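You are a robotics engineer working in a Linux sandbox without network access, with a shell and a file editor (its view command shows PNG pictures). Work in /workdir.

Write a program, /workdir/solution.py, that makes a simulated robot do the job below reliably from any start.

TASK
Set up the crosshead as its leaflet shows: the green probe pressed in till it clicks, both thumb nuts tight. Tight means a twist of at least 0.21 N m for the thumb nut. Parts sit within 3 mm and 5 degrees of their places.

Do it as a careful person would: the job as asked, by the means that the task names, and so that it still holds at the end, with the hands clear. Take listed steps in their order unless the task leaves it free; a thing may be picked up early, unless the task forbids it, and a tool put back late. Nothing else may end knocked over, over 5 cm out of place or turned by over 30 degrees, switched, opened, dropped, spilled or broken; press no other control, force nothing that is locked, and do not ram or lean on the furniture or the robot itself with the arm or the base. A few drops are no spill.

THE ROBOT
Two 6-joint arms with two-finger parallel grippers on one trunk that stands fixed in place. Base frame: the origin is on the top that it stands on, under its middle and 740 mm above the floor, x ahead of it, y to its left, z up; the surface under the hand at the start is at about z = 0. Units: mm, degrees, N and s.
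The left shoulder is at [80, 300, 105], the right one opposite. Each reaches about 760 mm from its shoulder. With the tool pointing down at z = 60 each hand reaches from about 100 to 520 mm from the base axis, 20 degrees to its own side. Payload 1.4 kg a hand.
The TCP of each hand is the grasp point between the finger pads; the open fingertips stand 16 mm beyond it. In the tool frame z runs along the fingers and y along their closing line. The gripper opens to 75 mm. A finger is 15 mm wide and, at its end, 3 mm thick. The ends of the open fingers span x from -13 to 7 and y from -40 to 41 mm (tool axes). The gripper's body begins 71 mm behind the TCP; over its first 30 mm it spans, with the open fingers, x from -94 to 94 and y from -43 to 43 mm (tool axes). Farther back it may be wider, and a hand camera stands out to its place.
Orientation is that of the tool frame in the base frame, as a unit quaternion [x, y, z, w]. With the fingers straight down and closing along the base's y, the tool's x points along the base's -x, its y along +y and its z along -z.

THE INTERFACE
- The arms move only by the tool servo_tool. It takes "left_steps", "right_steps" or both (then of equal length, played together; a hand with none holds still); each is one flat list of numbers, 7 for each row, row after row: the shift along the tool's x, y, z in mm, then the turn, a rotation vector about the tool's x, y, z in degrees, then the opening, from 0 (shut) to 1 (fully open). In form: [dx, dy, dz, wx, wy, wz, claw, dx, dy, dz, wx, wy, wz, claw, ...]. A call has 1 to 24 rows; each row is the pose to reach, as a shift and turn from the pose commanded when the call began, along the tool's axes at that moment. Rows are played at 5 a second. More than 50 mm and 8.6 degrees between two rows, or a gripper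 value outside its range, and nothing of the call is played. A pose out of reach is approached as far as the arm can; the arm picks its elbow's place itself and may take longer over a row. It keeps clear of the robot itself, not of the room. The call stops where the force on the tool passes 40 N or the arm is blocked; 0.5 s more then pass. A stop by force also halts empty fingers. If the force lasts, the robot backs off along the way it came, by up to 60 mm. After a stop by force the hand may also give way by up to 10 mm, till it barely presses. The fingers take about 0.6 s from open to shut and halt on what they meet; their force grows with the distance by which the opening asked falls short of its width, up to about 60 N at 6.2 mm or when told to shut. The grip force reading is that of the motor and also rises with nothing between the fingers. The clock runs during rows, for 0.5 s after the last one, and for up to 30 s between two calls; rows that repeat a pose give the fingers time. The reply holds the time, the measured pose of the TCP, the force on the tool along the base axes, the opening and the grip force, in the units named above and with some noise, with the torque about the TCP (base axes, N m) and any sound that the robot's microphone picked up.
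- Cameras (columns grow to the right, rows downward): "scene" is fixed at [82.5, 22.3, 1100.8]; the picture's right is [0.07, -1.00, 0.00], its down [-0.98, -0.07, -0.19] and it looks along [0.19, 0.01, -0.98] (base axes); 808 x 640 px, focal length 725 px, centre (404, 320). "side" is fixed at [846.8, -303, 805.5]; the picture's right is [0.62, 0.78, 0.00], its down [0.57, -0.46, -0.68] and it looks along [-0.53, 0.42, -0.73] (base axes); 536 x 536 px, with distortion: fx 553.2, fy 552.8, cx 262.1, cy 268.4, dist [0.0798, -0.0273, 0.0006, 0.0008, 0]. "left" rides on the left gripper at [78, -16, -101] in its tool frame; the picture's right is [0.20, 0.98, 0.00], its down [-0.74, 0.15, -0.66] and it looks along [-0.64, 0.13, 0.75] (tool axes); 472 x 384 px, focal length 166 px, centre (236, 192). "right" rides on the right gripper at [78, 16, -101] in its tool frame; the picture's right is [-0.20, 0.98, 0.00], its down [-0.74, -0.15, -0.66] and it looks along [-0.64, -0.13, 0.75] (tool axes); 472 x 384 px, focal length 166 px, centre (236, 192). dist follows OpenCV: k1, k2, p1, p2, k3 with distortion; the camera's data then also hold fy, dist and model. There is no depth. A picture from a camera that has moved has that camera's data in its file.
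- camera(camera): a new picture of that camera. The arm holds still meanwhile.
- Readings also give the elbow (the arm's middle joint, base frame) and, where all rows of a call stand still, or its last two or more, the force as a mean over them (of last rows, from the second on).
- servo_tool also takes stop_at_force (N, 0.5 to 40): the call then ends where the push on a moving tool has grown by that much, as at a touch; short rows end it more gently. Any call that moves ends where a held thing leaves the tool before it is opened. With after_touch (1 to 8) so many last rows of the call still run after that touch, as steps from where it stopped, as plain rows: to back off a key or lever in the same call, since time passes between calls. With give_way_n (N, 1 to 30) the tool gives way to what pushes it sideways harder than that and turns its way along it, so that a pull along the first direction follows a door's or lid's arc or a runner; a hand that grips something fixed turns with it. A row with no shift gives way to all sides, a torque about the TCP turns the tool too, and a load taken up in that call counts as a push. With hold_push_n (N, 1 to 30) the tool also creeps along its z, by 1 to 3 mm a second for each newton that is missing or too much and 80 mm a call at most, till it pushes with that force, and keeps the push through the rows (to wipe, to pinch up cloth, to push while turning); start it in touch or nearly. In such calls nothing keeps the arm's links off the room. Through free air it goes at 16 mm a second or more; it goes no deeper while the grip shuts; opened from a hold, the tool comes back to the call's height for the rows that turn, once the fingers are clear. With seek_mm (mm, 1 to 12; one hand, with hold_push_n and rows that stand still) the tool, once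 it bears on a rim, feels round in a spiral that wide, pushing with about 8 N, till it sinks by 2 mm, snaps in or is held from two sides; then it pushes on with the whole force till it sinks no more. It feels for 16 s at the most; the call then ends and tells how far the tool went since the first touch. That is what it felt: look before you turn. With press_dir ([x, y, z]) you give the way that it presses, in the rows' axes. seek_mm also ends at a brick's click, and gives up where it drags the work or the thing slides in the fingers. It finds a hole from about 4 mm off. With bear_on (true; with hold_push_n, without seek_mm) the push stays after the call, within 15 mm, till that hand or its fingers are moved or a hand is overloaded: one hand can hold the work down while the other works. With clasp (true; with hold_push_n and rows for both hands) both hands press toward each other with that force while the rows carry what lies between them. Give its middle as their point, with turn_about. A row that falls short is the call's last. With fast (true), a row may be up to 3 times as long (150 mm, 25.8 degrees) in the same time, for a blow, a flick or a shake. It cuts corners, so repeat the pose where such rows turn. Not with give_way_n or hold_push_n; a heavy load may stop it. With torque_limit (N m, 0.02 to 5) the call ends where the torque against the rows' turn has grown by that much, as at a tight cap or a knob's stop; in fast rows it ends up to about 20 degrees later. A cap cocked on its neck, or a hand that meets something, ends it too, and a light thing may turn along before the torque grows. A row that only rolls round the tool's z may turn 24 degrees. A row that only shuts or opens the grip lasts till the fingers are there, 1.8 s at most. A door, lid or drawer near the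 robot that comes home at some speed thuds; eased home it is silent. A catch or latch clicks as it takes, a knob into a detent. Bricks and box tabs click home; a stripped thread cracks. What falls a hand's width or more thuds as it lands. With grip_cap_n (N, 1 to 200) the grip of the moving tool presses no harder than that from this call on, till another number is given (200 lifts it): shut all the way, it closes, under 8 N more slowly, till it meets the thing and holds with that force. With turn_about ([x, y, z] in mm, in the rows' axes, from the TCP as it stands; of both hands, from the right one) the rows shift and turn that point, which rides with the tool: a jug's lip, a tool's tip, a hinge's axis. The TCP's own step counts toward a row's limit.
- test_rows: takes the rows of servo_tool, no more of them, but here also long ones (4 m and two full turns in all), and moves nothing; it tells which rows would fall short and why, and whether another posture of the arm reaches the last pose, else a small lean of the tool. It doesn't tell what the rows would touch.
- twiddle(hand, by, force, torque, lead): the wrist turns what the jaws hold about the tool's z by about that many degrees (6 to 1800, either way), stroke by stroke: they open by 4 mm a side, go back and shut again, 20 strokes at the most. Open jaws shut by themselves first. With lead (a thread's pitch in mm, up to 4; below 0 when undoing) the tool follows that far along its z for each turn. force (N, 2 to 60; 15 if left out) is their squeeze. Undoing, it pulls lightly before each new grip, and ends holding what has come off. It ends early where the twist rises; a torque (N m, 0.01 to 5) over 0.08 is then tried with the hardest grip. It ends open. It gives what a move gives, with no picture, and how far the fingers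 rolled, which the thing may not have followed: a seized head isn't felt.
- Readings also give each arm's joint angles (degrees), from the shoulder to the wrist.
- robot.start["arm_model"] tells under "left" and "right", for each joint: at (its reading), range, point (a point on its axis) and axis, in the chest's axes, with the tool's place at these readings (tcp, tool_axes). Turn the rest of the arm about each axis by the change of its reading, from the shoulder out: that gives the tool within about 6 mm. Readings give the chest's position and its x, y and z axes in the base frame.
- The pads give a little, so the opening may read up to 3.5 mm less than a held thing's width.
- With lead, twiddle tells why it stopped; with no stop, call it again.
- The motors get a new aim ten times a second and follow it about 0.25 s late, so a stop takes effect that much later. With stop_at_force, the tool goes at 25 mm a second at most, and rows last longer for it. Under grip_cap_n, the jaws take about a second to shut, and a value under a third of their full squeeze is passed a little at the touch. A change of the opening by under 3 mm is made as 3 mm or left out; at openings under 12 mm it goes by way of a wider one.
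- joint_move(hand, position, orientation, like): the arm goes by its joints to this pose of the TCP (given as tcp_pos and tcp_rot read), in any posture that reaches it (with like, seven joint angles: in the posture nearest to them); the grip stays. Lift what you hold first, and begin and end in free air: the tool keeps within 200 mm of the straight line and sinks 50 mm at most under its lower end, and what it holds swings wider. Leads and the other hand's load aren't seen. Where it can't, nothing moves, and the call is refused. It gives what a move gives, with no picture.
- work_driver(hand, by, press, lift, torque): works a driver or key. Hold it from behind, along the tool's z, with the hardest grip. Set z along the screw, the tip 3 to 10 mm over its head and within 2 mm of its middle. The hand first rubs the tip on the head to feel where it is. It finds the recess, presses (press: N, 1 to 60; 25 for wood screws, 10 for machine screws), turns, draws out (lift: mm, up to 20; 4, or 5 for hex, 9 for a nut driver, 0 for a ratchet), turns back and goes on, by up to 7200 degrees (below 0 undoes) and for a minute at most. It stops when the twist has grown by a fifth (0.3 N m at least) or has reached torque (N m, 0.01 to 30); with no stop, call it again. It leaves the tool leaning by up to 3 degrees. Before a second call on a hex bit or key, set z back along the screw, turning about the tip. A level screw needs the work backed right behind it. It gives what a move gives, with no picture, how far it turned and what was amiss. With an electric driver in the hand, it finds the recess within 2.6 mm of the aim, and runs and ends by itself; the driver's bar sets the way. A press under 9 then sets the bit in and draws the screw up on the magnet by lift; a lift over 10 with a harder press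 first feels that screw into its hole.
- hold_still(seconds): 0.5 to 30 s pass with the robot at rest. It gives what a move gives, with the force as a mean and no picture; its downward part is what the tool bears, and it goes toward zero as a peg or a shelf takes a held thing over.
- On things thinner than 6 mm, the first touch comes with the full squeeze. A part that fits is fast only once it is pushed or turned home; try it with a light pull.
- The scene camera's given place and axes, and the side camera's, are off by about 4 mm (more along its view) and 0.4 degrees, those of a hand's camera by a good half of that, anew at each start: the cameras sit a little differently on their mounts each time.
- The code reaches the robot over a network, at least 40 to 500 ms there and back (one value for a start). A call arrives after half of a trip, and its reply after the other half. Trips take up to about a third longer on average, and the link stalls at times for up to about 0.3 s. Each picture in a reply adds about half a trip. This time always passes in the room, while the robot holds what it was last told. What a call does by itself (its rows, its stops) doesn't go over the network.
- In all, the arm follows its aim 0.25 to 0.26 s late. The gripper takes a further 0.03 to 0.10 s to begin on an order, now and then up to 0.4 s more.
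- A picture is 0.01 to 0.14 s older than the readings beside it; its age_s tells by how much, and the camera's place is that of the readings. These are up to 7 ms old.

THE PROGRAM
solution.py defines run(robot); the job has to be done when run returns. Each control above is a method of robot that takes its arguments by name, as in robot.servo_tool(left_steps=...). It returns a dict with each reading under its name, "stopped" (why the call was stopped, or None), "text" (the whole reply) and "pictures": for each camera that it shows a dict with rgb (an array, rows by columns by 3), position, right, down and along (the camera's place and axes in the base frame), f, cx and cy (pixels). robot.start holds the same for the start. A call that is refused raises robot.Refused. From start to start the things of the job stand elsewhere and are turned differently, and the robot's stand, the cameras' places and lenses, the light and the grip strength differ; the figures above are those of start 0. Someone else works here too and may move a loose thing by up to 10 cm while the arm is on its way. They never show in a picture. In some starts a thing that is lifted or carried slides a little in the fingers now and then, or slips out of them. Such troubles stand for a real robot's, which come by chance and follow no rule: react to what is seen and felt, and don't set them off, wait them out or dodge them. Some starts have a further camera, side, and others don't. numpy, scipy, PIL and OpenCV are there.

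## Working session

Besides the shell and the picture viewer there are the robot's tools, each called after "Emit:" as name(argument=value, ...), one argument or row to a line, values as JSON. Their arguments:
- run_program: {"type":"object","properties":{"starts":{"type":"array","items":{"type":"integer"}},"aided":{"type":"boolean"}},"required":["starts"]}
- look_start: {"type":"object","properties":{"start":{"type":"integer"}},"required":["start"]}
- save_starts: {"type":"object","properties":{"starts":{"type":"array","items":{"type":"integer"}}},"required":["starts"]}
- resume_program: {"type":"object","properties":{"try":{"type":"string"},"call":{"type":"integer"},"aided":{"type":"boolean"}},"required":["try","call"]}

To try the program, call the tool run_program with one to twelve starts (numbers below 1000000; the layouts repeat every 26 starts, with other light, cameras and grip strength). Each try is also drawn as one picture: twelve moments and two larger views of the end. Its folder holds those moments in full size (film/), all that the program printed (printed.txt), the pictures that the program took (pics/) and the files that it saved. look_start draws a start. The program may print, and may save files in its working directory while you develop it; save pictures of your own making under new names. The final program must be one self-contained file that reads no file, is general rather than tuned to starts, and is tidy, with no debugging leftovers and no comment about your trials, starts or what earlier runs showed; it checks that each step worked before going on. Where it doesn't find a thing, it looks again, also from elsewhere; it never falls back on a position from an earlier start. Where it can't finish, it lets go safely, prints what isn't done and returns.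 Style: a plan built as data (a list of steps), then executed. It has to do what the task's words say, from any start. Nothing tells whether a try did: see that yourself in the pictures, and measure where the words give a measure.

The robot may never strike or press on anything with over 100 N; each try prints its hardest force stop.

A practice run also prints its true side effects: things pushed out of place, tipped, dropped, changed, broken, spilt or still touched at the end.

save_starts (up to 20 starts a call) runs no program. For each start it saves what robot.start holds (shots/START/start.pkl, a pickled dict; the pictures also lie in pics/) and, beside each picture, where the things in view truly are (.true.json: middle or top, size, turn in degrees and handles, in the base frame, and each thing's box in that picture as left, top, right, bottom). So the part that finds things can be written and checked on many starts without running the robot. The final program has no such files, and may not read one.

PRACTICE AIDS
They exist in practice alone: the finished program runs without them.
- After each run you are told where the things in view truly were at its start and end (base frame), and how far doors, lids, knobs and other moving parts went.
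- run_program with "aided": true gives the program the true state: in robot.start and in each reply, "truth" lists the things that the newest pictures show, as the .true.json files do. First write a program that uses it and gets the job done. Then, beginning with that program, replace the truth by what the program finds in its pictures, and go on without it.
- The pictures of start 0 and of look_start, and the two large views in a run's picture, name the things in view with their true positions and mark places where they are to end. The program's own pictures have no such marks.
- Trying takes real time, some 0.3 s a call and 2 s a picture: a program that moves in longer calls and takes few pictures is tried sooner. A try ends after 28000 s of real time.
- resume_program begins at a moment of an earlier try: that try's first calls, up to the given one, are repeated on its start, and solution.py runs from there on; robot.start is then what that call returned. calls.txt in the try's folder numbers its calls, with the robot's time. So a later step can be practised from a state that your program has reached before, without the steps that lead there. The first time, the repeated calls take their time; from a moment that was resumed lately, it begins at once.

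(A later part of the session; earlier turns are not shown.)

```bash
cd /workdir; cat src/i_job.py
```

```text
# ---------------------------------------------------------------- the job

PARKED = np.array([0.0, -15, 57, -30, 90, 0])  # upright over the base, out of the other arm's way
FOLDED = [np.array([swing, -35, 88, 81, 90, 0.0]) for swing in (-75, -140, 0)]  # close over the base, hiding little
PART_COUNTS = {"heater": 4, "collar": 2, "nut": 2}
EASY = 14.0         # the cost up to which a hold is taken without a closer search
SURE = 0.6          # the trust from which a part is not looked for any further


class Job:
    """What is known of the table, and the steps that can be done on it."""

    def __init__(self, robot):
        self.robot = robot
        self.arms = []
        self.arms += [Arm(robot, side, self.arms) for side in ("left", "right")]
        self.things = [Thing("post", POST, np.eye(4), True)]
        self.things += [Thing("base", ARM_BASE, flat(*arm.chain.base[:2]), True) for arm in self.arms]
        self.block, self.table, self.first_view = None, None, None
        self.doubts, self.upset = [], set()  # parts that a close look did not find; kinds that may have fallen over
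        self.seated, self.turned, self.drag = {}, {}, {}

    def known(self, *kinds):
        return [t for t in self.things if t.kind in kinds]

    def loose(self, kind):
        """The parts of a kind that are left to fit; one that sticks on the block goes before the others."""
        parts = [t for t in self.known(kind) if not t.fixed]
        return [t for t in parts if t.bottom > 30] or [t for t in parts if t.trust > SURE] or parts

    def sure_of(self, kind):
        return any(t.trust > SURE for t in self.loose(kind))

    def others(self, *things):
        return [t for t in self.things if t not in things]

    def solids(self, *things):
        """What may stand between a hand camera and these things."""
        return [(t.shape, t.T) for t in self.known(*SHAPES, "block", "rack") if t not in things]

    def doubted(self, thing):
        """How often a close look has failed to find such a thing in this place."""
        return sum(t.kind == thing.kind and lying(t.T) == lying(thing.T) and norm(t.place - thing.place) < 25
                   for t in self.doubts)

    # ------------------------------------------------------------ keeping the arms out of the way

    def unfold(self):
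        """Lifts both hands from where they start, swinging aside first if the leaflet is in the way."""
        view, maps = self.overview(self.robot.start["pictures"]["scene"])
        leaflets = [Thing("leaflet", LEAFLET, T) for score, T in spot(view, maps, LEAFLET_LOOK, 1) if score > 0.85]
        for arm in self.arms:
            starts = [np.r_[arm.q[0] + swing, arm.q[1:]] for swing in (0, 7, -7)]
            ways = [[q, np.r_[q[0], -20, q[2:]], np.r_[q[0], FOLDED[0][1:]], FOLDED[0]] for q in starts]
            gaps = [clearance(arm.spheres(np.linspace(*way[:2], 20), OPENING), leaflets).min() for way in ways]
            dbg("unfold", gaps)
            arm.sweep(ways[np.minimum(gaps, 8).argmax()])

    def move(self, arm, goal, opening=None):
        """Brings an arm to a posture. It first rises to where its fingers have room, and only then sets them."""
        things, before = self.others(arm.held), arm.opening
        arm.opening = max(before, opening or 0)
        above = headroom(arm, arm.q, things)
        arm.opening = before
        if norm(above - arm.q) > 0:
            arm.sweep([above])
        arm.opening = min(opening or before, OPENING)
        arm.sweep(route(arm, arm.reachable(goal), things))

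    def travel(self, arm, T, opening=None):
        self.move(arm, arm.posture(T), opening)

    def clear_way(self, worker=None, posture=PARKED):
        """Parks the arms that do not work, the one that reaches out farther first."""
        for arm in sorted(self.arms, key=lambda arm: -norm((arm.pose[:3, 3] - arm.chain.base)[:2]) + arm.pose[2, 3]):
            if arm is not worker and np.abs(arm.q - posture).max() > 4:
                self.move(arm, posture)

    # ------------------------------------------------------------ looking over the table

    def picture(self, camera):
        return self.robot.camera(camera=camera)["pictures"][camera]

    def colours(self, view):
        covered = []
        for arm in self.arms:
            shoulder, elbow, _, _ = arm.chain.links(arm.q)
            covered += [*arm.spheres(arm.q, arm.opening), *((*p, 50) for p in np.linspace(shoulder, elbow, 6))]
        return colour_maps(view, covered)

    def overview(self, picture, align=False):
        """The view of a fixed camera and its colour maps; `align` corrects the camera's place by the block."""
        view = View(picture, camera_pose(picture))
        if align:
            T = self.block.T
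            fit = search_shape(view, BLOCK, T, np.array([20, 20, 5, 0, 0, 1]), shifts(T, 30, 2), reaches=(4, 3, 2, 1.5))
            view.T = (T @ inverse(fit.T) if fit.agreement > 0.5 else np.eye(4)) @ view.T
        return view, self.colours(view)

    def overviews(self):
        """Views of the table from the fixed cameras with the arms here and there, and how far each is trusted."""
        for posture in FOLDED:
            self.clear_way(posture=posture)
            view, maps = self.overview(self.picture("scene"))
            if posture is FOLDED[0]:
                self.table, self.first_view = (view, maps["table"].copy()), self.first_view or view
            yield view, maps, 1.0
            if "side" in self.robot.start["pictures"] and self.block and posture is FOLDED[1]:
                yield *self.overview(self.picture("side"), align=True), 0.8

    def close_views(self):
        """Views of the table from the hands' cameras."""
        for arm in self.arms:
            self.clear_way(arm)
            for reach, headings in ((400, range(-80, 81, 32)), (200, range(80, -81, -40))):
                for heading in np.array(headings, float):
                    place = arm.chain.base * (1, 1, 0) + about(2, heading) @ (reach, 0, 160)
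                    q = arm.posture(pose(tool_turn(reach / 20, heading), place))
                    if arm.chain.slack(q) < 2 or norm((place - self.block.place)[:2]) > 420:
                        continue
                    if min(clearance(arm.spheres(q, OPENING), self.things), arm.chain.self_gap(q)) > 25:
                        self.move(arm, q)
                        view = arm.look()
                        yield view, self.colours(view), 0.8

    def find_fixtures(self):
        """Finds the block, the probe's rack and the leaflet."""
        for view, maps, _ in self.overviews():
            for _, T in spot(view, maps, BLOCK_LOOK, 1) if self.block is None else ():
                fits = [fit_shape(view, BLOCK, T @ flat(0, 0, yaw), np.array([5, 5, 0, 0, 0, 4]), reaches=(4, 3, 2, 1.5))
                        for yaw in (0, 90, 180, 270)]
                darkness = [sample(maps["hole"], view.project(carry(f.T, (*PROBE_HOLE, TOP)))[None])[0] for f in fits]
                dbg("block", [f.agreement for f in fits], darkness)
                fit = fits[int(np.argmax([f.agreement + 0.2 * dark for f, dark in zip(fits, darkness)]))]
                if fit.agreement > 0.5:
                    self.block = Thing("block", BLOCK, fit.T, True)
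                    self.things.append(self.block)
            for look, shape in ((RACK_LOOK, RACK), (LEAFLET_LOOK, LEAFLET)):
                for score, T in spot(view, maps, look, 1) if not self.known(look.kind) else ():
                    dbg(look.kind, score, T[:2, 3], bearing(T[:, 0]))
                    self.things += [Thing(look.kind, shape, T, True)] * int(score > 0.55)
            if len(self.known("block", "rack", "leaflet")) == 3:
                break
        if self.block is None:
            raise Trouble("the crosshead's block is not in sight")

    def is_new(self, part):
        """Whether the scene camera's picture has changed where a part is."""
        uv = self.first_view.project(carry(part.T, 0.6 * part.shape.hull + 0.4 * part.shape.middle))
        return np.mean(norm(sample(self.table[0].rgb - self.first_view.rgb, uv), axis=1) > 25) > 0.3

    def candidates(self, view, maps, kinds):
        """What may be loose parts in a view."""
        furniture = [t for t in self.things if t.fixed and t.kind != "rack"]
        for thing in furniture:
            blank(view, maps, thing)
        parts = list(spot_parts(view, maps, [look for look in LOOKS if look.kind in kinds], self.solids()))
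        fallen = [look for look in FALLEN_LOOKS if look.kind in kinds and look.kind in self.upset]
        for part in spot_parts(view, maps, fallen, self.solids()):
            part.trust *= 0.9 if self.is_new(part) else 0.4
            parts.append(part)
        return [part for part in parts if distance(part.place + 5 * UP, furniture) > 0
                and min(norm((part.place - arm.chain.base)[:2]) for arm in self.arms) < 850]

    def gather(self, views, seen, found, kept):
        """Takes in view after view; after each it notes the likeliest parts so far and yields the least trust in them."""
        missing = {kind: PART_COUNTS.get(kind, 1) - sum(t.kind == kind for t in kept) for kind in SHAPES}
        for view, maps, trust in views:
            self.things, chosen = kept, []
            seen.append((view, maps))
            for part in self.candidates(view, maps, [kind for kind in SHAPES if missing[kind]]):
                part.trust = part.trust * trust - 0.42 * self.doubted(part)
                found.append(part)
            for part in sorted(found, key=lambda t: -t.trust):
                wanted = part.trust > 0.25 and sum(t.kind == part.kind for t in chosen) < missing[part.kind]
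                if wanted and not any(overlap(t, part) for t in chosen):
                    chosen += [part] * all(not shows_bare(*other, part, self.solids()) for other in seen)
            self.things = kept + chosen
            dbg("found", len(chosen), "of", sum(missing.values()), *[(t.kind, round(float(t.trust), 2), t.place[:2].round().tolist()) for t in chosen])
            yield min([t.trust for t in chosen], default=1) * (len(chosen) == sum(missing.values()))

    def find_parts(self, needed=None):
        """Looks for the loose parts anew, from one place after another while some are missing or doubtful.

        The hands go searching only for the kind that is needed now.
        """
        notes = [], [], [t for t in self.things if t.fixed or t.bottom > 30]
        any(trust > SURE for trust in self.gather(self.overviews(), *notes))
        if needed and not self.sure_of(needed):
            any(self.sure_of(needed) for _ in self.gather(self.close_views(), *notes))
        for part in self.loose(needed) if needed in self.upset and TUMBLES[needed] else ():
            if part.bottom < 15 and (needed in OVERTURNED or lying(part.T) or self.is_new(part)):
                self.examine(part)

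    # ------------------------------------------------------------ looking closely

    def locate(self, arm, view, thing, span):
        """Fits a thing's edges to a hand camera's view, searching `span` mm round its known place."""
        hiders = self.solids(thing, arm.held)
        hiders += [(arm.held.shape, arm.pose @ arm.grip)] if arm.held else []
        step = max(norm(view.T[:3, 3] - carry(thing.T, thing.shape.middle)) / view.focal[0], span / 24)
        yaws = (0,) if span <= 10 or is_round(thing) else range(-12, 13, 4) if lying(thing.T) else (-4, 0, 4)
        if thing is self.block:
            spread, plane = np.array([span] * 3 + [span / 6] * 2 + [4]), view.T
        else:
            spread, plane = np.array([span, span, min(span, 8), 1, 1, 4]), view.T if span < 20 else np.eye(4)
        fit = search_shape(view, thing.shape, thing.T, spread, shifts(thing.T, span, step, yaws, plane), others=hiders,
                           pivot=level(thing.T), reaches=(4, 3, 2, 1.5, 1.5) if span > 30 else (3, 2, 1.5, 1.5))
        dbg_fit("locate " + thing.kind, view, thing.shape, fit, hiders)
        return fit

    def viewpoints(self, arm, point, distances):
        """Safe postures from which the hand camera sees a point."""
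        R = tool_turn(np.array([5.0, 20, 35, 50])[:, None], np.arange(0, 360, 20.0)).reshape(-1, 1, 3, 3)
        aims = lattice((15, 70), (-35, 35), distances)
        q = arm.posture(pose(R, point - (R @ aims[..., None])[..., 0])).reshape(-1, 6)
        q = q[(arm.chain.slack(q) > 6) & (arm.chain.self_gap(q) > 25)]
        return q[clearance(arm.spheres(q, OPENING) + (0, 0, 0, arm.doubt), self.things) > 32]

    def calibrate(self, side):
        """Learns how an arm truly moves from views of the block."""
        arm, top = next(arm for arm in self.arms if arm.side == side), carry(self.block.T, TOP * UP)
        self.clear_way(arm)
        visited, mounted = [arm.posture(T) for T in arm.failures], False
        for _ in range(9):
            options = self.viewpoints(arm, top, (130, 180))
            if len(options) < 12:
                options = self.viewpoints(arm, top, (130, 180, 230, 280, 330))
            if not len(options) or len(arm.sightings) >= 6:
                break
            apart = norm((options[:, None] - (visited or [np.median(options, 0)])) * (2, 1.5, 1, 1, 1, 0.5), axis=-1).min(1)
            visited.append(options[apart.argmax() if visited else apart.argmin()])
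            self.move(arm, visited[-1])
            view = arm.look()
            mounted = mounted or arm.find_mount(view)
            for span in (15, 40) if arm.sightings else (40, 70, 110):
                fit = self.locate(arm, view, self.block, span)
                if fit.agreement > 0.55:
                    arm.calibrate(view, self.block, fit)
                    dbg("calibrated", arm.side, mounted, arm.offsets, 100 * (arm.gains - 1), untwist(arm.stand), arm.mount[:3, 3])
                    break
        if len(arm.sightings) < 3:
            raise Trouble(f"the {side} hand's camera does not find the block")

    def see_block(self, arm, learn=True):
        """A view from the hand, and where the block stands for this arm in this posture."""
        view = arm.look()
        fit = self.locate(arm, view, self.block, 6)
        if fit.agreement > 0.5 and learn:
            arm.calibrate(view, self.block, fit)
            fit = self.locate(arm, view, self.block, 3)
        return view, fit.T if fit.agreement > 0.5 else self.block.T

    def sight(self, arm, thing, landmark, span):
        """Looks at a loose part and notes where it stands; returns whether its place is in view at all."""
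        view = arm.look()
        fit = self.locate(arm, view, thing, span)
        if not fit.count:
            return False
        if fit.agreement < 0.6:
            fit = max(fit, self.locate(arm, view, thing, 1.4 * span + 6), key=lambda f: f.agreement)
        if fit.agreement < (0.44 if on_its_side(thing.T) else 0.52):
            if view.inside(view.project(carry(thing.T, thing.shape.hull))).mean() < 0.7:
< truncated lines 264-416 >
...p.arctan2(hold.grip[0, 2], -hold.grip[2, 2]))), carry(hold.grip, TIP * UP), *[round(bearing(s[:, 1]) - 90) for s in (hold.take, hold.put) if s is not None], "bank", hold.take[2, 1])
        stance = inverse(thing.T) @ hold.take
        self.close_in(arm, thing, lambda: holding(thing.T @ stance, hold.grip), width + 16, rise)
        T = holding(thing.T @ stance, hold.grip)
        arm.settle(raised(T, rise - 6), tolerance=1.5)
        arm.line(raised(T, 4), 6)
        arm.settle(T, tolerance=1)
        dbg("at grasp", untwist(inverse(T) @ arm.pose), arm.force)
        arm.set_opening(0, grip_cap_n=200)
        dbg("shut", arm.width, arm.reply[arm.side + "_finger_force"], untwist(inverse(T) @ arm.pose), arm.force)
        if not width - 4.5 < arm.width < width + 1.5:
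            raise Trouble(f"the fingers missed the {thing.kind}")
        grip = inverse(arm.pose) @ thing.T @ stance
        arm.held, arm.grip = thing, shifted(grip, (0, -carry(grip, GRIPS[thing.kind][1] * UP)[1], 0))
        arm.line(raised(arm.pose, rise), 8)
        self.check_grip(arm, arm.look())

    def let_go(self, arm, kind, rise):
        arm.held = None
        arm.set_opening(GRIPS[kind][0] + 8)
        arm.withdraw(rise)

    def set_down(self, arm, seat=None):
        """Stands the held part on a free place, if a seat is given on one from where it goes there with ease."""
        thing, rise = arm.held, lift_height(arm.held)
        places = thing.place[None] if thing.kind == "probe" and not lying(thing.T) else self.free_places(thing)
        places = places[norm(places - arm.chain.base, axis=1) < 690][:60]
        banked = lattice(BANKS[:3], BANKS, [0])
        choices = [([STANDING], 0 * banked[:1]), ([STANDING], banked)]
        if thing.kind == "heater" or lying(thing.T):
            sides = [resting(thing.kind, TUMBLES[thing.kind][0]) @ flat(0, 0, yaw) for yaw in (0, 180)]
            choices[thing.kind != "probe":] = (sides, 0 * banked[:1]), (sides, banked)
        if upside_down(thing.T):
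            choices.append(([resting(thing.kind, 180)], banked))
        for rests, leans in choices:
            rests = (pose(about(2, np.arange(0, 360, 20.0)))[:, None] @ rests).reshape(-1, 1, 4, 4)
            ways = rests @ pose(Rotation.from_rotvec(leans, degrees=True).as_matrix())
            stands = pose(p=places[:, None, None]) @ ways
            costs = rate(arm, stands @ inverse(arm.grip), GRIPS[thing.kind][0] + 8, rise, self.others(thing))
            costs += norm(leans, axis=1) / 2
            if np.isfinite(costs.min()):
                break
        options, rated = stands[costs < costs.min() + 4], []
        for T in (T for T in options[::len(options) // 30 + 1] if arm.reaches(T @ inverse(arm.grip))):
            thing.T = at_rest(T)
            onward = seat and self.best_hold([thing], seat, fine=False)
            rated.append((onward.cost if onward else 99 * bool(seat), len(rated), T))
            if rated[-1][0] < 9:
                break
        if not rated:
            raise Trouble(f"no place to set the {thing.kind} down")
        T = min(rated)[2]
        dbg("set down", T[:3, 3], bearing(T[:, 0]), [r[0] for r in rated])
        self.travel(arm, raised(T, rise) @ inverse(arm.grip))
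        self.check_grip(arm, arm.look())
        arm.settle(raised(T, rise - 8) @ inverse(arm.grip), arm.grip[:3, 3])
        arm.line(raised(T, 4) @ inverse(arm.grip), 6)
        arm.line(raised(T, -3) @ inverse(arm.grip), 2, free=False)
        arm.bear(carry(arm.pose, TIP * UP) * (1, 1, 0), 1.5)
        thing.T, thing.shape = at_rest(shifted(T, (arm.foot - T[:3, 3]) * (1, 1, 0))), shape_of(thing.kind, T)
        self.let_go(arm, thing.kind, rise)

    def way_out(self, thing):
        """The direction from a part that no hand can take to the nearest place where one could."""
        T, found = thing.T, []
        for reach, way in itertools.product((25, 50, 80), spokes(12)):
            if not found or found[0][0] == reach:
                thing.T = shifted(T, reach * way)
                hold = distance(thing.place + 7 * UP, self.others(thing)) > 15 and self.best_hold([thing], None, fine=True)
                found += [(reach, hold.cost, bearing(way))] if hold else []
        thing.T = T
        return min(found)[2] if found else bearing(min((arm.chain.base - thing.place for arm in self.arms), key=norm))

    def rake(self, thing):
        """Draws a part toward a better place, with the shut fingertips behind it."""
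        heading, options = self.way_out(thing), []
        for depth in (5, 2.5, 1):
            for arm, slant in itertools.product(self.arms, (0, 25, -25, 50, -50)):
                cost, way = rake_stroke(arm, thing, about(2, heading + slant)[:, 0], depth, self.others(thing))
                options.append((cost / np.cos(np.radians(slant)) ** 2, way, arm))
            cost, way, arm = min(options, key=lambda o: o[0])
            if cost < 70:
                break
        if np.isinf(cost):
            self.doubts.append(thing)
            raise Trouble(f"the {thing.kind} is out of reach")
        dbg("rake", arm.side, cost, heading, bearing(way[2, :3, 3] - way[0, :3, 3]), way[0, :3, 2], way[0, :3, 1])
        way, rise = inverse(thing.T) @ way, max(thing.top, 14)
        self.close_in(arm, thing, lambda: thing.T @ way[0], 20, rise)
        arm.set_opening(0, grip_cap_n=10)
        arm.settle(raised(thing.T @ way[0], rise - 4), tolerance=1)
        for T in thing.T @ way:
            arm.line(raised(T, -6), 2, rest=1, free=False)
            dbg("dragged", arm.pose[:3, 3] - T[:3, 3])
        arm.withdraw(rise + 10)
        self.find_parts(thing.kind)

    def reach_for(self, seat):
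        """The hold by which a part goes to its seat. A part that has none is first brought to a better place."""
        for moves in range(9):
            things = self.loose(seat.kind)
            if not things:
                self.doubts = []
                raise Trouble(f"no {seat.kind} is in sight")
            direct = self.choose(things, seat)
            if direct and (direct.cost < 1.5 * EASY or seat.kind == "probe" or moves > 3):
                return direct
            relay = self.choose(things)
            if direct and (not relay or direct.cost < relay.cost + 12):
                return direct
            if relay:
                self.take(relay)
                self.set_down(relay.arm, seat)
            else:
                self.rake(things[0])
        raise Trouble(f"no way to bring the {seat.kind} to its seat")

    def stays_behind(self, arm):
        """Draws a part back from its seat; returns whether it has left the fingers there instead."""
        if arm.held:
            with contextlib.suppress(Trouble):
                arm.withdraw(20)
        return not arm.held

    def fit(self, seat):
        """Takes a part, sets it in its seat and sees that it sits there."""
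        hold = self.reach_for(seat)
        arm, thing = hold.arm, hold.thing
        self.take(hold)
        try:
            Insertion(self, seat, hold).run()
        except Trouble:
            if norm(arm.foot - seat.frame(self.block.T)[:3, 3]) > seat.rise + 15 or not self.stays_behind(arm):
                raise
        thing.T, self.seated[seat] = raised(seat.frame(self.block.T), seat.rest), thing
        self.let_go(arm, seat.kind, seat.rise - seat.rest + 5)
        if (height := self.confirm(arm, seat, seat.rest)) > seat.rest + 3.5:
            self.seated.pop(seat).T = raised(seat.frame(self.block.T), height)
            raise Trouble(f"the {seat.kind} stands too high")
        thing.fixed, self.turned[seat] = True, 0

    def pushing(self, seat):
        """The arm, and its tool's pose in the seat's frame, that push a part's top straight down with shut fingertips."""
        frame, options = seat.frame(self.block.T), []
        top = carry(frame, SHAPES[seat.kind].height * UP)
        for arm in self.arms:
            R = tool_turn(np.arange(-5, 36, 5.0)[:, None], bearing(top - arm.chain.base))
            R = (R @ about(2, np.arange(-115, 116, 5.0))).reshape(-1, 3, 3)
            lowest_point = TIP * UP - (5, 2.5, 0) * np.tanh(R[:, 2] / 0.2)
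            tools = pose(R, top - np.einsum("nij,nj->ni", R, lowest_point))
            costs = rate(arm, tools, 0, 30, self.others(self.seated[seat])) + 12 * norm(R[:, :2, 2], axis=1)
            costs += np.maximum(12 - arm.chain.slack(arm.posture(tools)), 0)
            costs += np.nan_to_num(np.maximum(10 - arm.chain.self_gap(arm.posture(raised(tools, -60))), 0) / 2, nan=20)
            options.append((costs.min(), arm, inverse(frame) @ tools[costs.argmin()]))
        cost, arm, tool = min(options, key=lambda o: o[0])
        if np.isinf(cost):
            raise Trouble(f"no hand gets at the {seat.kind}'s top")
        dbg("pushing", arm.side, cost, arm.posture(frame @ tool), (frame @ tool)[:3, 2])
        return arm, tool

    def press(self, seat):
        """Presses a part home, harder and harder till it clicks."""
        if not any(arm.sounds & CLICKS for arm in self.arms):
            arm, tool = self.pushing(seat)
            self.clear_way(arm)
            self.travel(arm, raised(seat.frame(self.block.T) @ tool, seat.rest + 20), 30)
            frame = raised(seat.frame(self.see_block(arm)[1]), seat.rest)
            arm.set_opening(0, grip_cap_n=30)
            arm.settle(raised(frame @ tool, 4))
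            arm.line(raised(frame @ tool, -3), 2, free=False)
            top = carry(frame, SHAPES[seat.kind].height * UP)
            for force in (*range(6, 32, 4), *range(33, 52, 3)):
                if arm.sounds & CLICKS or arm.bear(top, force):
                    break
                dbg("pressed", force, carry(arm.pose, TIP * UP) - top, arm.load(top), arm.force)
            if not arm.guessing:
                arm.bear(top, 1)
            arm.withdraw(35)
            arm.set_opening(30)
            if not arm.sounds & CLICKS and self.confirm(arm, seat, 0) > 2:
                raise Trouble(f"the {seat.kind} does not click")
        self.seated[seat].T = seat.frame(self.block.T)

    # ------------------------------------------------------------ turning the nuts

    def strokes(self, seat):
        """The arm, the tilt and the headings, clockwise, of the longest stroke that turns a nut."""
        place, tilts, found = seat.frame(self.block.T)[:3, 3] - NUT_GRIP * UP, np.arange(-10, 46, 5.0), []
        for arm in self.arms:
            headings = bearing(place - arm.chain.base) + np.arange(110, -111, -5.0)
            costs = rate(arm, grasp("nut", place, tilts[:, None], headings), 46, 4, self.others(self.seated[seat]))
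            for tilt, row in zip(tilts, costs):
                for able, run in itertools.groupby(zip(row < 12, headings), key=lambda pair: pair[0]):
                    run = [heading for _, heading in run]
                    found += [(min(5 * len(run), 165) - 2 * abs(tilt), arm, tilt, run)] * int(able and len(run) > 6)
        if not found:
            raise Trouble("no way to turn the nut")
        _, arm, tilt, run = max(found, key=lambda f: f[0])
        spare = max(len(run) - 33, 0) // 2
        return arm, tilt, run[spare], run[-1 - spare]

    def straddle(self, seat):
        """Sets open fingers round a nut."""
        arm, tilt, first, last = self.strokes(seat)
        dbg("strokes", arm.side, tilt, first, last)
        self.clear_way(arm)
        middle = (first + last) / 2
        above = raised(grasp("nut", seat.frame(self.block.T)[:3, 3], tilt + np.arange(0, 25, 5.0), middle), 23)
        self.travel(arm, above[np.argmax(arm.chain.slack(arm.posture(above)) > 3)], 46)
        place = seat.frame(self.see_block(arm)[1])[:3, 3] - NUT_GRIP * UP
        arm.line(grasp("nut", place, tilt, middle), 6)
        return Wrench(arm, place, tilt, first, last)

    def run_down(self, seat):
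        """Screws a nut down till it almost touches, so that the plate stays level."""
        wrench, needed = self.straddle(seat), (seat.rest - 0.5) / PITCH * 360
        while (left := needed - self.turned[seat]) > 10 and wrench.regrip(20):
            self.turned[seat] += max(wrench.turn(left, 14), 10)
            self.drag.setdefault(seat, []).append(wrench.twist)
            dbg("stroke", self.turned[seat], wrench.arm.width, wrench.twist, wrench.arm.reply[wrench.arm.side + "_wrist_torque"][2])
        self.seated[seat].T = seat.frame(self.block.T)
        wrench.leave()
        if (height := self.confirm(wrench.arm, seat, 0)) > 4:
            self.turned[seat] = (seat.rest - height) / PITCH * 360
            raise Trouble("the nut has not run down")

    def tighten(self, seat):
        """Turns a nut on till it holds the full twist without giving way."""
        wrench, drag = self.straddle(seat), np.clip(np.median(self.drag.get(seat, [0.1])), 0.05, 0.2)
        while self.turned[seat] < 2.5 * seat.rest / PITCH * 360:
            if wrench.tighten(drag):
                return wrench.leave()
            self.turned[seat] += wrench.first - wrench.last
        raise Trouble("the nut does not come tight")

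    # ------------------------------------------------------------ running the plan

    def free_hands(self, seat=None):
        """Sets down what a hand still holds, and draws the open hands up from the work."""
        for arm in self.arms:
            if arm.pose[2, 3] > 270 and not arm.held:
                continue
            arm.failures.append(arm.pose)
            if arm.held and arm.width > GRIPS[arm.held.kind][0] - 6:
                arm.withdraw(45)
                self.set_down(arm, seat)
            else:
                arm.held = None
                arm.set_opening(arm.width + 14)
                arm.withdraw(40)

    def perform(self, step):
        """Does a step; after trouble it frees the hands, looks again and tries anew. Returns what stood in the way."""
        seat, trouble = next((a for a in step.arguments if isinstance(a, Seat)), None), None
        for _ in range(10):
            try:
                if trouble and self.block:
                    self.free_hands(seat)
                    if seat and seat not in self.seated:
                        self.upset.add(seat.kind)
                        self.find_parts(seat.kind)
                if seat and seat not in self.seated and step.action is not Job.fit:
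                    self.fit(seat)
                step.action(self, *step.arguments)
                return None
            except (Trouble, self.robot.Refused, ValueError) as error:
                dbg("TROUBLE", error, *[__import__("traceback").format_exc()] * isinstance(error, ValueError))
                trouble = str(error)
        return trouble

    def withdraw(self):
        """Leaves the table with empty hands, as far as that can be done safely."""
        for action in (self.free_hands, self.clear_way):
            with contextlib.suppress(Trouble, self.robot.Refused, ValueError):
                action()
```

```bash
cd /workdir; sed -n 260,420p src/i_job.py
```

```text
        if fit.agreement < 0.6:
            fit = max(fit, self.locate(arm, view, thing, 1.4 * span + 6), key=lambda f: f.agreement)
        if fit.agreement < (0.44 if on_its_side(thing.T) else 0.52):
            if view.inside(view.project(carry(thing.T, thing.shape.hull))).mean() < 0.7:
                return False
            self.things.remove(thing)
            self.doubts.append(thing)
            raise Trouble(f"the {thing.kind} is not where it was seen")
        seen, agreement = inverse(view.T) @ fit.T, fit.agreement
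        arm.calibrate(view, landmark, fit)
        spread = np.array([10, 10, 0.3, 0, 0, 0 if is_round(thing) else 6])
        fit = fit_shape(view, thing.shape, thing.T, spread, level(thing.T), view.T @ seen, self.solids(thing))
        dbg("sighted", thing.kind, (view.T @ seen)[:3, 3], fit.T[:3, 3], fit.agreement)
        if fit.agreement < 0.45 * agreement:
            arm.sightings.pop()
            raise Trouble(f"the {thing.kind} does not show as it should")
        thing.T, thing.trust = raised(fit.T, thing.place[2] - fit.T[2, 3]), 1.0
        return True

    def examine(self, part):
        """Sees from close by, and from two sides, in which way a part rests that may have fallen over."""
        options = [(arm, self.viewpoints(arm, part.centre, (130, 170))) for arm in self.arms]
        arm, postures = max(options, key=lambda option: len(option[1]))
        postures, seen = postures[np.all(self.in_sight(arm, postures, part), 0)], []
        for _ in range(2):
            if len(postures):
                q = postures[norm(postures - np.median(postures, 0), axis=1).argmin()]
                postures = postures[norm(postures - q, axis=1) > 50]
                self.clear_way(arm)
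                self.move(arm, q, OPENING)
                view = arm.look()
                seen.append([rest_seen(view, part, tilt, self.solids(part)) for tilt in (0, *TUMBLES[part.kind])])
                dbg("examined", part.kind, *[(round(t.trust, 2), t.place.round().tolist(), round(bearing(t.T[:, 2]))) for t in seen[-1]])
        likeliest = max(zip(*seen), key=lambda rests: sum(t.trust ** 3 for t in rests), default=())
        best = max(likeliest, key=lambda t: t.trust, default=None)
        if best and best.trust > 0.43:
            part.T, part.shape, part.trust = best.T, best.shape, 1.0

    def in_sight(self, arm, q, thing):
        """Whether the hand's camera has a free view of a thing, for many postures."""
        foot = thing.centre + thing.bottom * UP
        cameras, top = arm.forward(q) @ arm.mount, foot + 10 * UP
        x, y, z = (inverse(cameras) @ np.r_[foot, 1]).T[:3]
        rays = top + np.linspace(0.05, 1, 30)[:, None] * (cameras[:, None, :3, 3] - top)
        free = clearance(np.concatenate([rays, 0 * rays[..., :1]], -1), self.known("leaflet", "block", "rack")) > 3
        return (y > -0.9 * z) & (np.abs(x) < z) & (free | (thing.bottom > 15)), y < -0.25 * z

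    def close_in(self, arm, thing, aim, opening, rise):
        """Brings the hand over a part, looking from a little way off and from there; aim() is its pose at the part."""
        self.clear_way(arm)
        landmark, span = Thing(thing.kind, thing.shape, level(thing.T)), 45 if self.doubted(thing) else 26
        offsets = [radius * side + up * UP for up in (95, 75, 55) for radius in (70, 40) for side in spokes(8)]
        postures = arm.posture(pose(p=np.array(offsets)) @ aim())
        postures = postures[(arm.chain.slack(postures) > 3) & (arm.chain.self_gap(postures) > 25)]
        free, off_fingers = self.in_sight(arm, postures, thing)
        sighted = False
        for q in postures[free & off_fingers & (clearance(arm.spheres(postures, OPENING), self.things) > 22)][:3]:
            self.move(arm, q, OPENING)
            if sighted := self.sight(arm, thing, landmark, span):
                break
        self.travel(arm, raised(aim(), rise), opening)
        if sighted and self.in_sight(arm, arm.q[None], thing)[0].all():
            self.sight(arm, thing, landmark, 7)
        elif not sighted and not self.sight(arm, thing, landmark, span):
            raise Trouble(f"the {thing.kind} is hidden from the hand's camera")

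    def check_grip(self, arm, view, floor=None):
        """Sees how the part lies in the fingers; `floor` is the height that its foot rests on, if it does."""
        T, shape, ray = arm.pose @ arm.grip, arm.held.shape, unit(arm.foot - view.T[:3, 3])
        view.hiders, others = [(Jaws(GRIPS[arm.held.kind][0] + 3), arm.pose)], self.solids(arm.held)
        pivot, spread = pose(T[:3, :3], carry(arm.pose, (TIP - 3) * UP)), np.array([2.5, 0.7, 1, 0.5, 0.7, 0.5])
        if floor is not None and ray[2] < -0.3:
            pivot = T = shifted(T, ray * np.clip((floor - arm.foot[2]) / ray[2], -6, 6))
            spread = np.array([3, 0.7, 0.1, 0.5, 1, 0.5])
        fit = search_shape(view, shape, T, spread, shifts(T, 3.2, 0.8), pivot=pivot, others=others)
        dbg_fit("grip " + arm.held.kind, view, shape, fit, others)
        if fit.agreement < 0.6 and floor is None:
            slides = np.array([pivot @ twist((x, 0, z, 0, turn, 0)) @ inverse(pivot) @ T
                               for x, z, turn in lattice(range(-8, 9), range(-9, 10), range(-24, 25, 4))])
            slid = search_shape(view, shape, T, np.array([4, 1, 4, 1, 10, 1]), slides, tries=5, pivot=pivot, others=others)
            dbg_fit("slid " + arm.held.kind, view, shape, slid, others)
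            fit = slid if slid.agreement > max(fit.agreement + 0.22, 0.65) else fit
        arm.grip = inverse(arm.pose) @ (fit.T if fit.agreement > 0.45 else T)

    def inspect(self, arm, seat, expected):
        """How well the part shows over its seat, and how high."""
        view, block = self.see_block(arm, learn=False)
        shape, frame, hiders = SHAPES[seat.kind], seat.frame(block), self.solids(self.seated[seat])
        fits = [fit_shape(view, shape, raised(frame, height), np.array([0.4, 0.4, 1.5, 0.3, 0.3, 0.5]), others=hiders)
                for height in np.arange(expected % 3, seat.entry + 3, 3.0)]
        heights = np.array([fit.T[2, 3] - frame[2, 3] for fit in fits])
        best = np.argmax([fit.agreement for fit in fits] - 0.12 * (np.abs(heights - expected) > 3))
        dbg_fit("inspect " + seat.kind, view, shape, fits[best], hiders)
        dbg("verified", seat.kind, fits[best].agreement, fits[best].count, heights[best] - expected, [f.agreement for f in fits])
        return fits[best].agreement, heights[best]

    def confirm(self, arm, seat, expected):
        """How high over its seat the part stands, seen from elsewhere if need be. A part that is gone is loose again."""
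        (agreement, height), visited = self.inspect(arm, seat, expected), [arm.q]
        while agreement < 0.5 and len(visited) < 4:
            options = self.viewpoints(arm, seat.frame(self.block.T)[:3, 3] + 15 * UP, (110, 150))
            options = options[norm(options[:, None] - visited, axis=-1).min(1) > 40]
            if not len(options):
                break
            steepness = -(arm.forward(options) @ arm.mount)[:, 2, 2]
            visited.append(options[np.argmin(norm(options - arm.q, axis=1) - 150 * steepness)])
            self.move(arm, visited[-1], OPENING)
            agreement, height = max((agreement, height), self.inspect(arm, seat, expected))
        if agreement < 0.38:
            self.things.remove(self.seated.pop(seat))
            raise Trouble(f"the {seat.kind} is not in its seat")
        return height if agreement >= 0.5 else expected

    # ------------------------------------------------------------ choosing holds

    def best_hold(self, things, seat, fine):
        """The best way to take one of some like parts and, if a seat is given, to bring it there."""
        kind, step, options = things[0].kind, 5.0 if fine else 10.0, []
        width, (holds, awkward) = GRIPS[kind][0], grips(things, fine, bool(seat))
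        banks = BANKS if fine and not seat and kind != "probe" else (0,)
        for arm in self.arms:
            puts = [Site(arm, stances(Thing(kind, SHAPES[kind], raised(seat.frame(self.block.T), seat.rest)), step), holds,
                         width + 8, seat.rise - seat.rest, self.others(*things * (len(things) == 1)))] if seat else []
            for thing in things:
                take = Site(arm, stances(thing, step, banks), holds, width + 16, lift_height(thing), self.others(thing))
                options.append((arm, thing, [take, *puts]))
        for _ in range(60):
            totals = np.array([awkward + sum(site.costs.min(1) for site in sites) for _, _, sites in options])
            best, grip = np.unravel_index(totals.argmin(), totals.shape)
            if np.isinf(totals[best, grip]):
                break
            arm, thing, sites = options[best]
            stands = [site.stance(grip) for site in sites]
            if all(stand is not None for stand in stands):
                return Hold(totals[best, grip], arm, thing, holds[grip], *stands)
        return None

    def choose(self, things, seat=None):
        hold = self.best_hold(things, seat, fine=False)
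        return hold if hold and hold.cost < EASY else self.best_hold(things, seat, fine=True)

    def free_places(self, thing):
        """Bare places on the table; the roomy ones near the block come first."""
        places = lattice(range(130, 560, 30), range(-540, 541, 30), [0])
        view, bare = self.table
        ring = places[:, None] + circles(0, 0, thing.shape.radius, thing.shape.radius + 20)
        places = places[sample(bare, view.project(ring)).min(1) > 0.6]
        room = distance(places + 5 * UP, self.others(thing)) - thing.shape.radius
        order = np.argsort(norm(places - self.block.place, axis=1) - 3 * np.minimum(room, 80))
        return places[order[room[order] > 25]]

    # ------------------------------------------------------------ taking and placing

    def take(self, hold):
        arm, thing = hold.arm, hold.thing
        width, rise = GRIPS[thing.kind][0], lift_height(thing)
        dbg("hold", thing.kind, arm.side, hold.cost, "tilt", round(np.degrees(np.arctan2(hold.grip[0, 2], -hold.grip[2, 2]))), carry(hold.grip, TIP * UP), *[round(bearing(s[:, 1]) - 90) for s in (hold.take, hold.put) if s is not None], "bank", hold.take[2, 1])
        stance = inverse(thing.T) @ hold.take
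        self.close_in(arm, thing, lambda: holding(thing.T @ stance, hold.grip), width + 16, rise)
        T = holding(thing.T @ stance, hold.grip)
        arm.settle(raised(T, rise - 6), tolerance=1.5)
```

```bash
cd /workdir; cat src/h_work.py src/z_plan.py
```

```text
# ---------------------------------------------------------------- seating parts and turning nuts

PECKS = [(0, 0), (0, 0), (1.3, 0), (-1.3, 0), (0, 1.1), (0, -1.1), (2.6, 0), (-2.6, 0), (0, 0),
         (1.3, 1.1), (-1.3, -1.1), (1.3, -1.1), (-1.3, 1.1), (4, 0), (-4, 0)]
CLICKS = {"snap", "click"}
PITCH = 1.25    # of the studs' thread
NUT_GRIP = 7.0  # how much lower than for carrying a nut is gripped for turning
TIGHT = 0.45    # N m, well over the least that is asked, as it is felt through the joints


@dataclass(frozen=True)
class Seat:
    """Where a part belongs in the block's frame. The other heights count from there."""

    kind: str
    place: tuple
    entry: float       # where the part meets its hole or stud
    rise: float        # where it hangs clear over everything
    rest: float = 0.0  # where it comes to rest before it is pressed or screwed home

    def frame(self, block):
        return block @ flat(*self.place[:2], 90, self.place[2])


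@dataclass
class Hold:
    """A way to move a part: the arm, the tool's pose in the part's frame, and the part's stance at either end."""

    cost: float
    arm: Arm
    thing: Thing
    grip: np.ndarray
    take: np.ndarray
    put: np.ndarray = None


class Insertion:
    """Brings a held part over its seat, finds the way in by light touches, and pushes it home."""

    def __init__(self, job, seat, hold):
        self.job, self.seat, self.arm, self.block = job, seat, hold.arm, job.block.T
        self.turn = pose(seat.frame(self.block)[:3, :3].T @ hold.put[:3, :3])
        self.drift = np.array([2.3 * hold.grip[0, 2], 0])  # a part that lands slides on, as the wrist gives

    @property
    def frame(self):
        return self.seat.frame(self.block) @ self.turn

    @property
    def foot(self):
        return carry(inverse(self.frame), self.arm.foot)

    def aim(self, x, y, height):
        return self.frame @ flat(x, y, 0, height) @ inverse(self.arm.grip)

    def look(self, learn=False):
        if self.arm.guessing:
            raise Trouble(f"the hand met something over the {self.seat.kind}'s seat")
        view, self.block = self.job.see_block(self.arm, learn)
        return view

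    def touch(self, spot, reach):
        """Comes down on a spot near the seat's axis, and follows the part down for as long as it sinks."""
        arm, seat, (x, y) = self.arm, self.seat, spot - self.drift
        if self.foot[2] < seat.entry + 2:
            arm.line(self.aim(*self.foot[:2], seat.entry + 5), 6, free=False)
        if norm(self.foot[:2] - (x, y)) > 1.5:
            arm.line(self.aim(x, y, seat.entry + 5))
        arm.settle(self.aim(x, y, seat.entry + 2.5), arm.grip[:3, 3])
        dbg("above", x, y, self.foot - seat.entry * UP)
        arm.line(self.aim(x, y, seat.entry - reach), 2, free=False)
        dbg("peck", self.foot - seat.entry * UP, arm.load(arm.foot))
        if self.foot[2] > seat.entry - 1:
            self.drift = np.clip(self.drift + 0.4 * (self.foot[:2] - spot - 0.4 * self.drift), -2.5, 2.5)
        for _ in range(8):
            before = self.foot[2]
            if seat.rest + 1 < before < seat.entry - 3.5:
                stride = min(2 * (seat.entry - before), 20)
                arm.line(self.aim(*self.foot[:2], max(before - stride, seat.rest - 3)), 4, free=False)
            if before - self.foot[2] < 2:
                arm.bear(arm.foot, 5)
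            dbg("sank", self.foot - seat.entry * UP, arm.load(arm.foot))
            if before - self.foot[2] < 0.7 or self.foot[2] < seat.rest - 8 or arm.guessing:
                break

    def run(self):
        """Ends with the part home, or so far in that it slides home once it is let go."""
        job, seat, arm = self.job, self.seat, self.arm
        job.travel(arm, self.aim(0, 0, seat.rise))
        job.check_grip(arm, self.look(learn=True))
        arm.line(self.aim(0, 0, seat.entry + 4), 4)
        self.look()
        # A shallow seat shows only by feel: against the height felt in the touch before, the first one beside it.
        shallow, rim = seat.entry - seat.rest < 4, -np.inf
        home = max(min(seat.rest + 3.5, (seat.rest + seat.entry) / 2), seat.entry - 7)
        for count, spot in enumerate(np.array([(0, 4.2)] * shallow + PECKS, float)):
            self.touch(spot, 3.5 if count else 4.5)
            sank = self.foot[2] < rim - 1.1
            view = self.look()
            dbg("stopped at", self.foot, self.drift)
            if self.foot[2] < seat.rest - 6:
                raise Trouble(f"the {seat.kind} finds nothing to rest on")
            if sank if shallow else self.foot[2] < home:
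                arm.bear(arm.foot, 1)
                return
            on_rim = abs(self.foot[2] - seat.entry) < 5
            job.check_grip(arm, view, self.frame[2, 3] + seat.entry + 0.7 if on_rim else None)
            rim = self.foot[2] if on_rim and abs(self.foot[2] - seat.entry) < 3 else -np.inf
            dbg("slid", self.foot - seat.entry * UP)
        raise Trouble(f"the {seat.kind} does not go in")


class Wrench:
    """A hand that stands over a nut and turns it in strokes about the upright, between two headings."""

    def __init__(self, arm, place, tilt, first, last):
        self.arm, self.place, self.tilt, self.first, self.last = arm, place, tilt, first, last
        self.middle, self.gripped = (first + last) / 2, False

    @property
    def heading(self):
        return self.middle + wrap(bearing(self.arm.pose[:, 1]) - 90 - self.middle)

    @property
    def twist(self):
        return -self.arm.load(self.place)[5]

    def swing(self, heading, pace):
        headings = np.linspace(self.heading, heading, int(abs(heading - self.heading) / pace) + 2)[1:]
        return self.arm.follow(self.arm.posture(grasp("nut", self.place, self.tilt, headings)), free=False, fast=True)

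    def swing_open(self, heading):
        self.arm.set_opening(46)
        self.arm.anchor()
        if self.swing(heading, 22):
            raise Trouble("the hand met something by the nut")

    def regrip(self, force):
        """Lets go, swings back, by whole flats of the nut if it can, and grips; returns whether it has the nut."""
        back = self.first + 2 - self.heading
        heading = self.heading + (back // 45 * 45 if self.gripped and back > 45 else back - 2)
        self.swing_open(heading)
        self.arm.settle(grasp("nut", self.place, self.tilt, heading), tolerance=1.5)
        self.gripped = True
        self.arm.set_opening(0, grip_cap_n=force)
        return 25 < self.arm.width < 32

    def turn(self, degrees, pace):
        """Turns clockwise as far as asked or as the stroke goes; returns how far."""
        before = self.heading
        self.swing(max(before - degrees, self.last), pace)
        return before - self.heading

    def tighten(self, drag):
        """One stroke with the full grip; returns whether the twist beyond the joints' drag came to stay high."""
        if not self.regrip(200):
            raise Trouble("the fingers missed the nut")
        twists = [0.13] * 3
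        while self.heading > self.last + 3 and min(twists[-3:]) < TIGHT and len(twists) < 150:
            if max(twists[-2:]) < 0.1:
                self.turn(12, 4)
            else:
                self.arm.bear(self.place, 0, drag + min(twists[-1] + 0.3, TIGHT + 0.2), rows=2)
            if self.arm.guessing:
                return twists[-1] > 0.75 * TIGHT
            twists.append(self.twist - drag)
            dbg("twist", self.heading, self.arm.width, twists[-1], self.arm.reply[self.arm.side + "_wrist_torque"][2])
        self.arm.bear(self.place)
        return min(twists[-3:]) >= TIGHT

    def leave(self):
        self.swing_open(self.middle)
        self.arm.withdraw(30)
# ---------------------------------------------------------------- the plan


@dataclass(frozen=True)
class Step:
    title: str
    action: object
    arguments: tuple = ()


def fitting(*seats):
    return [Step(f"fit the {seat.kind}", Job.fit, (seat,)) for seat in seats]


PROBE = Seat("probe", (*PROBE_HOLE, 46), 24, 35, 15)
NUTS = [Seat("nut", (x, y, 140), 10, 22, 7) for x, y in STUDS]
PLAN = [
    Step("lift the hands", Job.unfold),
    Step("find the crosshead", Job.find_fixtures),
    Step("find the parts", Job.find_parts),
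    *(Step(f"calibrate the {side} arm", Job.calibrate, (side,)) for side in ("right", "left")),
    *fitting(Seat("sleeve", (0, 0, 40), 30, 42),
             Seat("guider", (0, 0, 68.5), 11.5, 24),
             Seat("ring", (0, 0, 80), 8.5, 40),
             Seat("carrier", (0, 0, 90), 6, 32),
             Seat("die", (0, 0, 104), 8, 20),
             *(Seat("heater", (x, y, 32.5), 37.5, 49) for x, y in HEATER_HOLES),
             PROBE),
    Step("press the probe in", Job.press, (PROBE,)),
    *fitting(Seat("plate", (0, 0, 121), 29, 40),
             *(Seat("collar", (x, y, 131), 19, 30) for x, y in STUDS)),
    *(step for nut in NUTS for step in (*fitting(nut), Step("run the nut down", Job.run_down, (nut,)))),
    *(Step("tighten the nut", Job.tighten, (nut,)) for nut in (NUTS[1], NUTS[0], NUTS[1])),
    Step("clear the hands", Job.clear_way),
]


def run(robot):
    job = Job(robot)
    for done, step in enumerate(PLAN):
        if trouble := job.perform(step):
            job.withdraw()
            print(f"Stopped: {trouble}. Not done: {', '.join(left.title for left in PLAN[done:])}.")
            return
    print("The crosshead is set up.")
```

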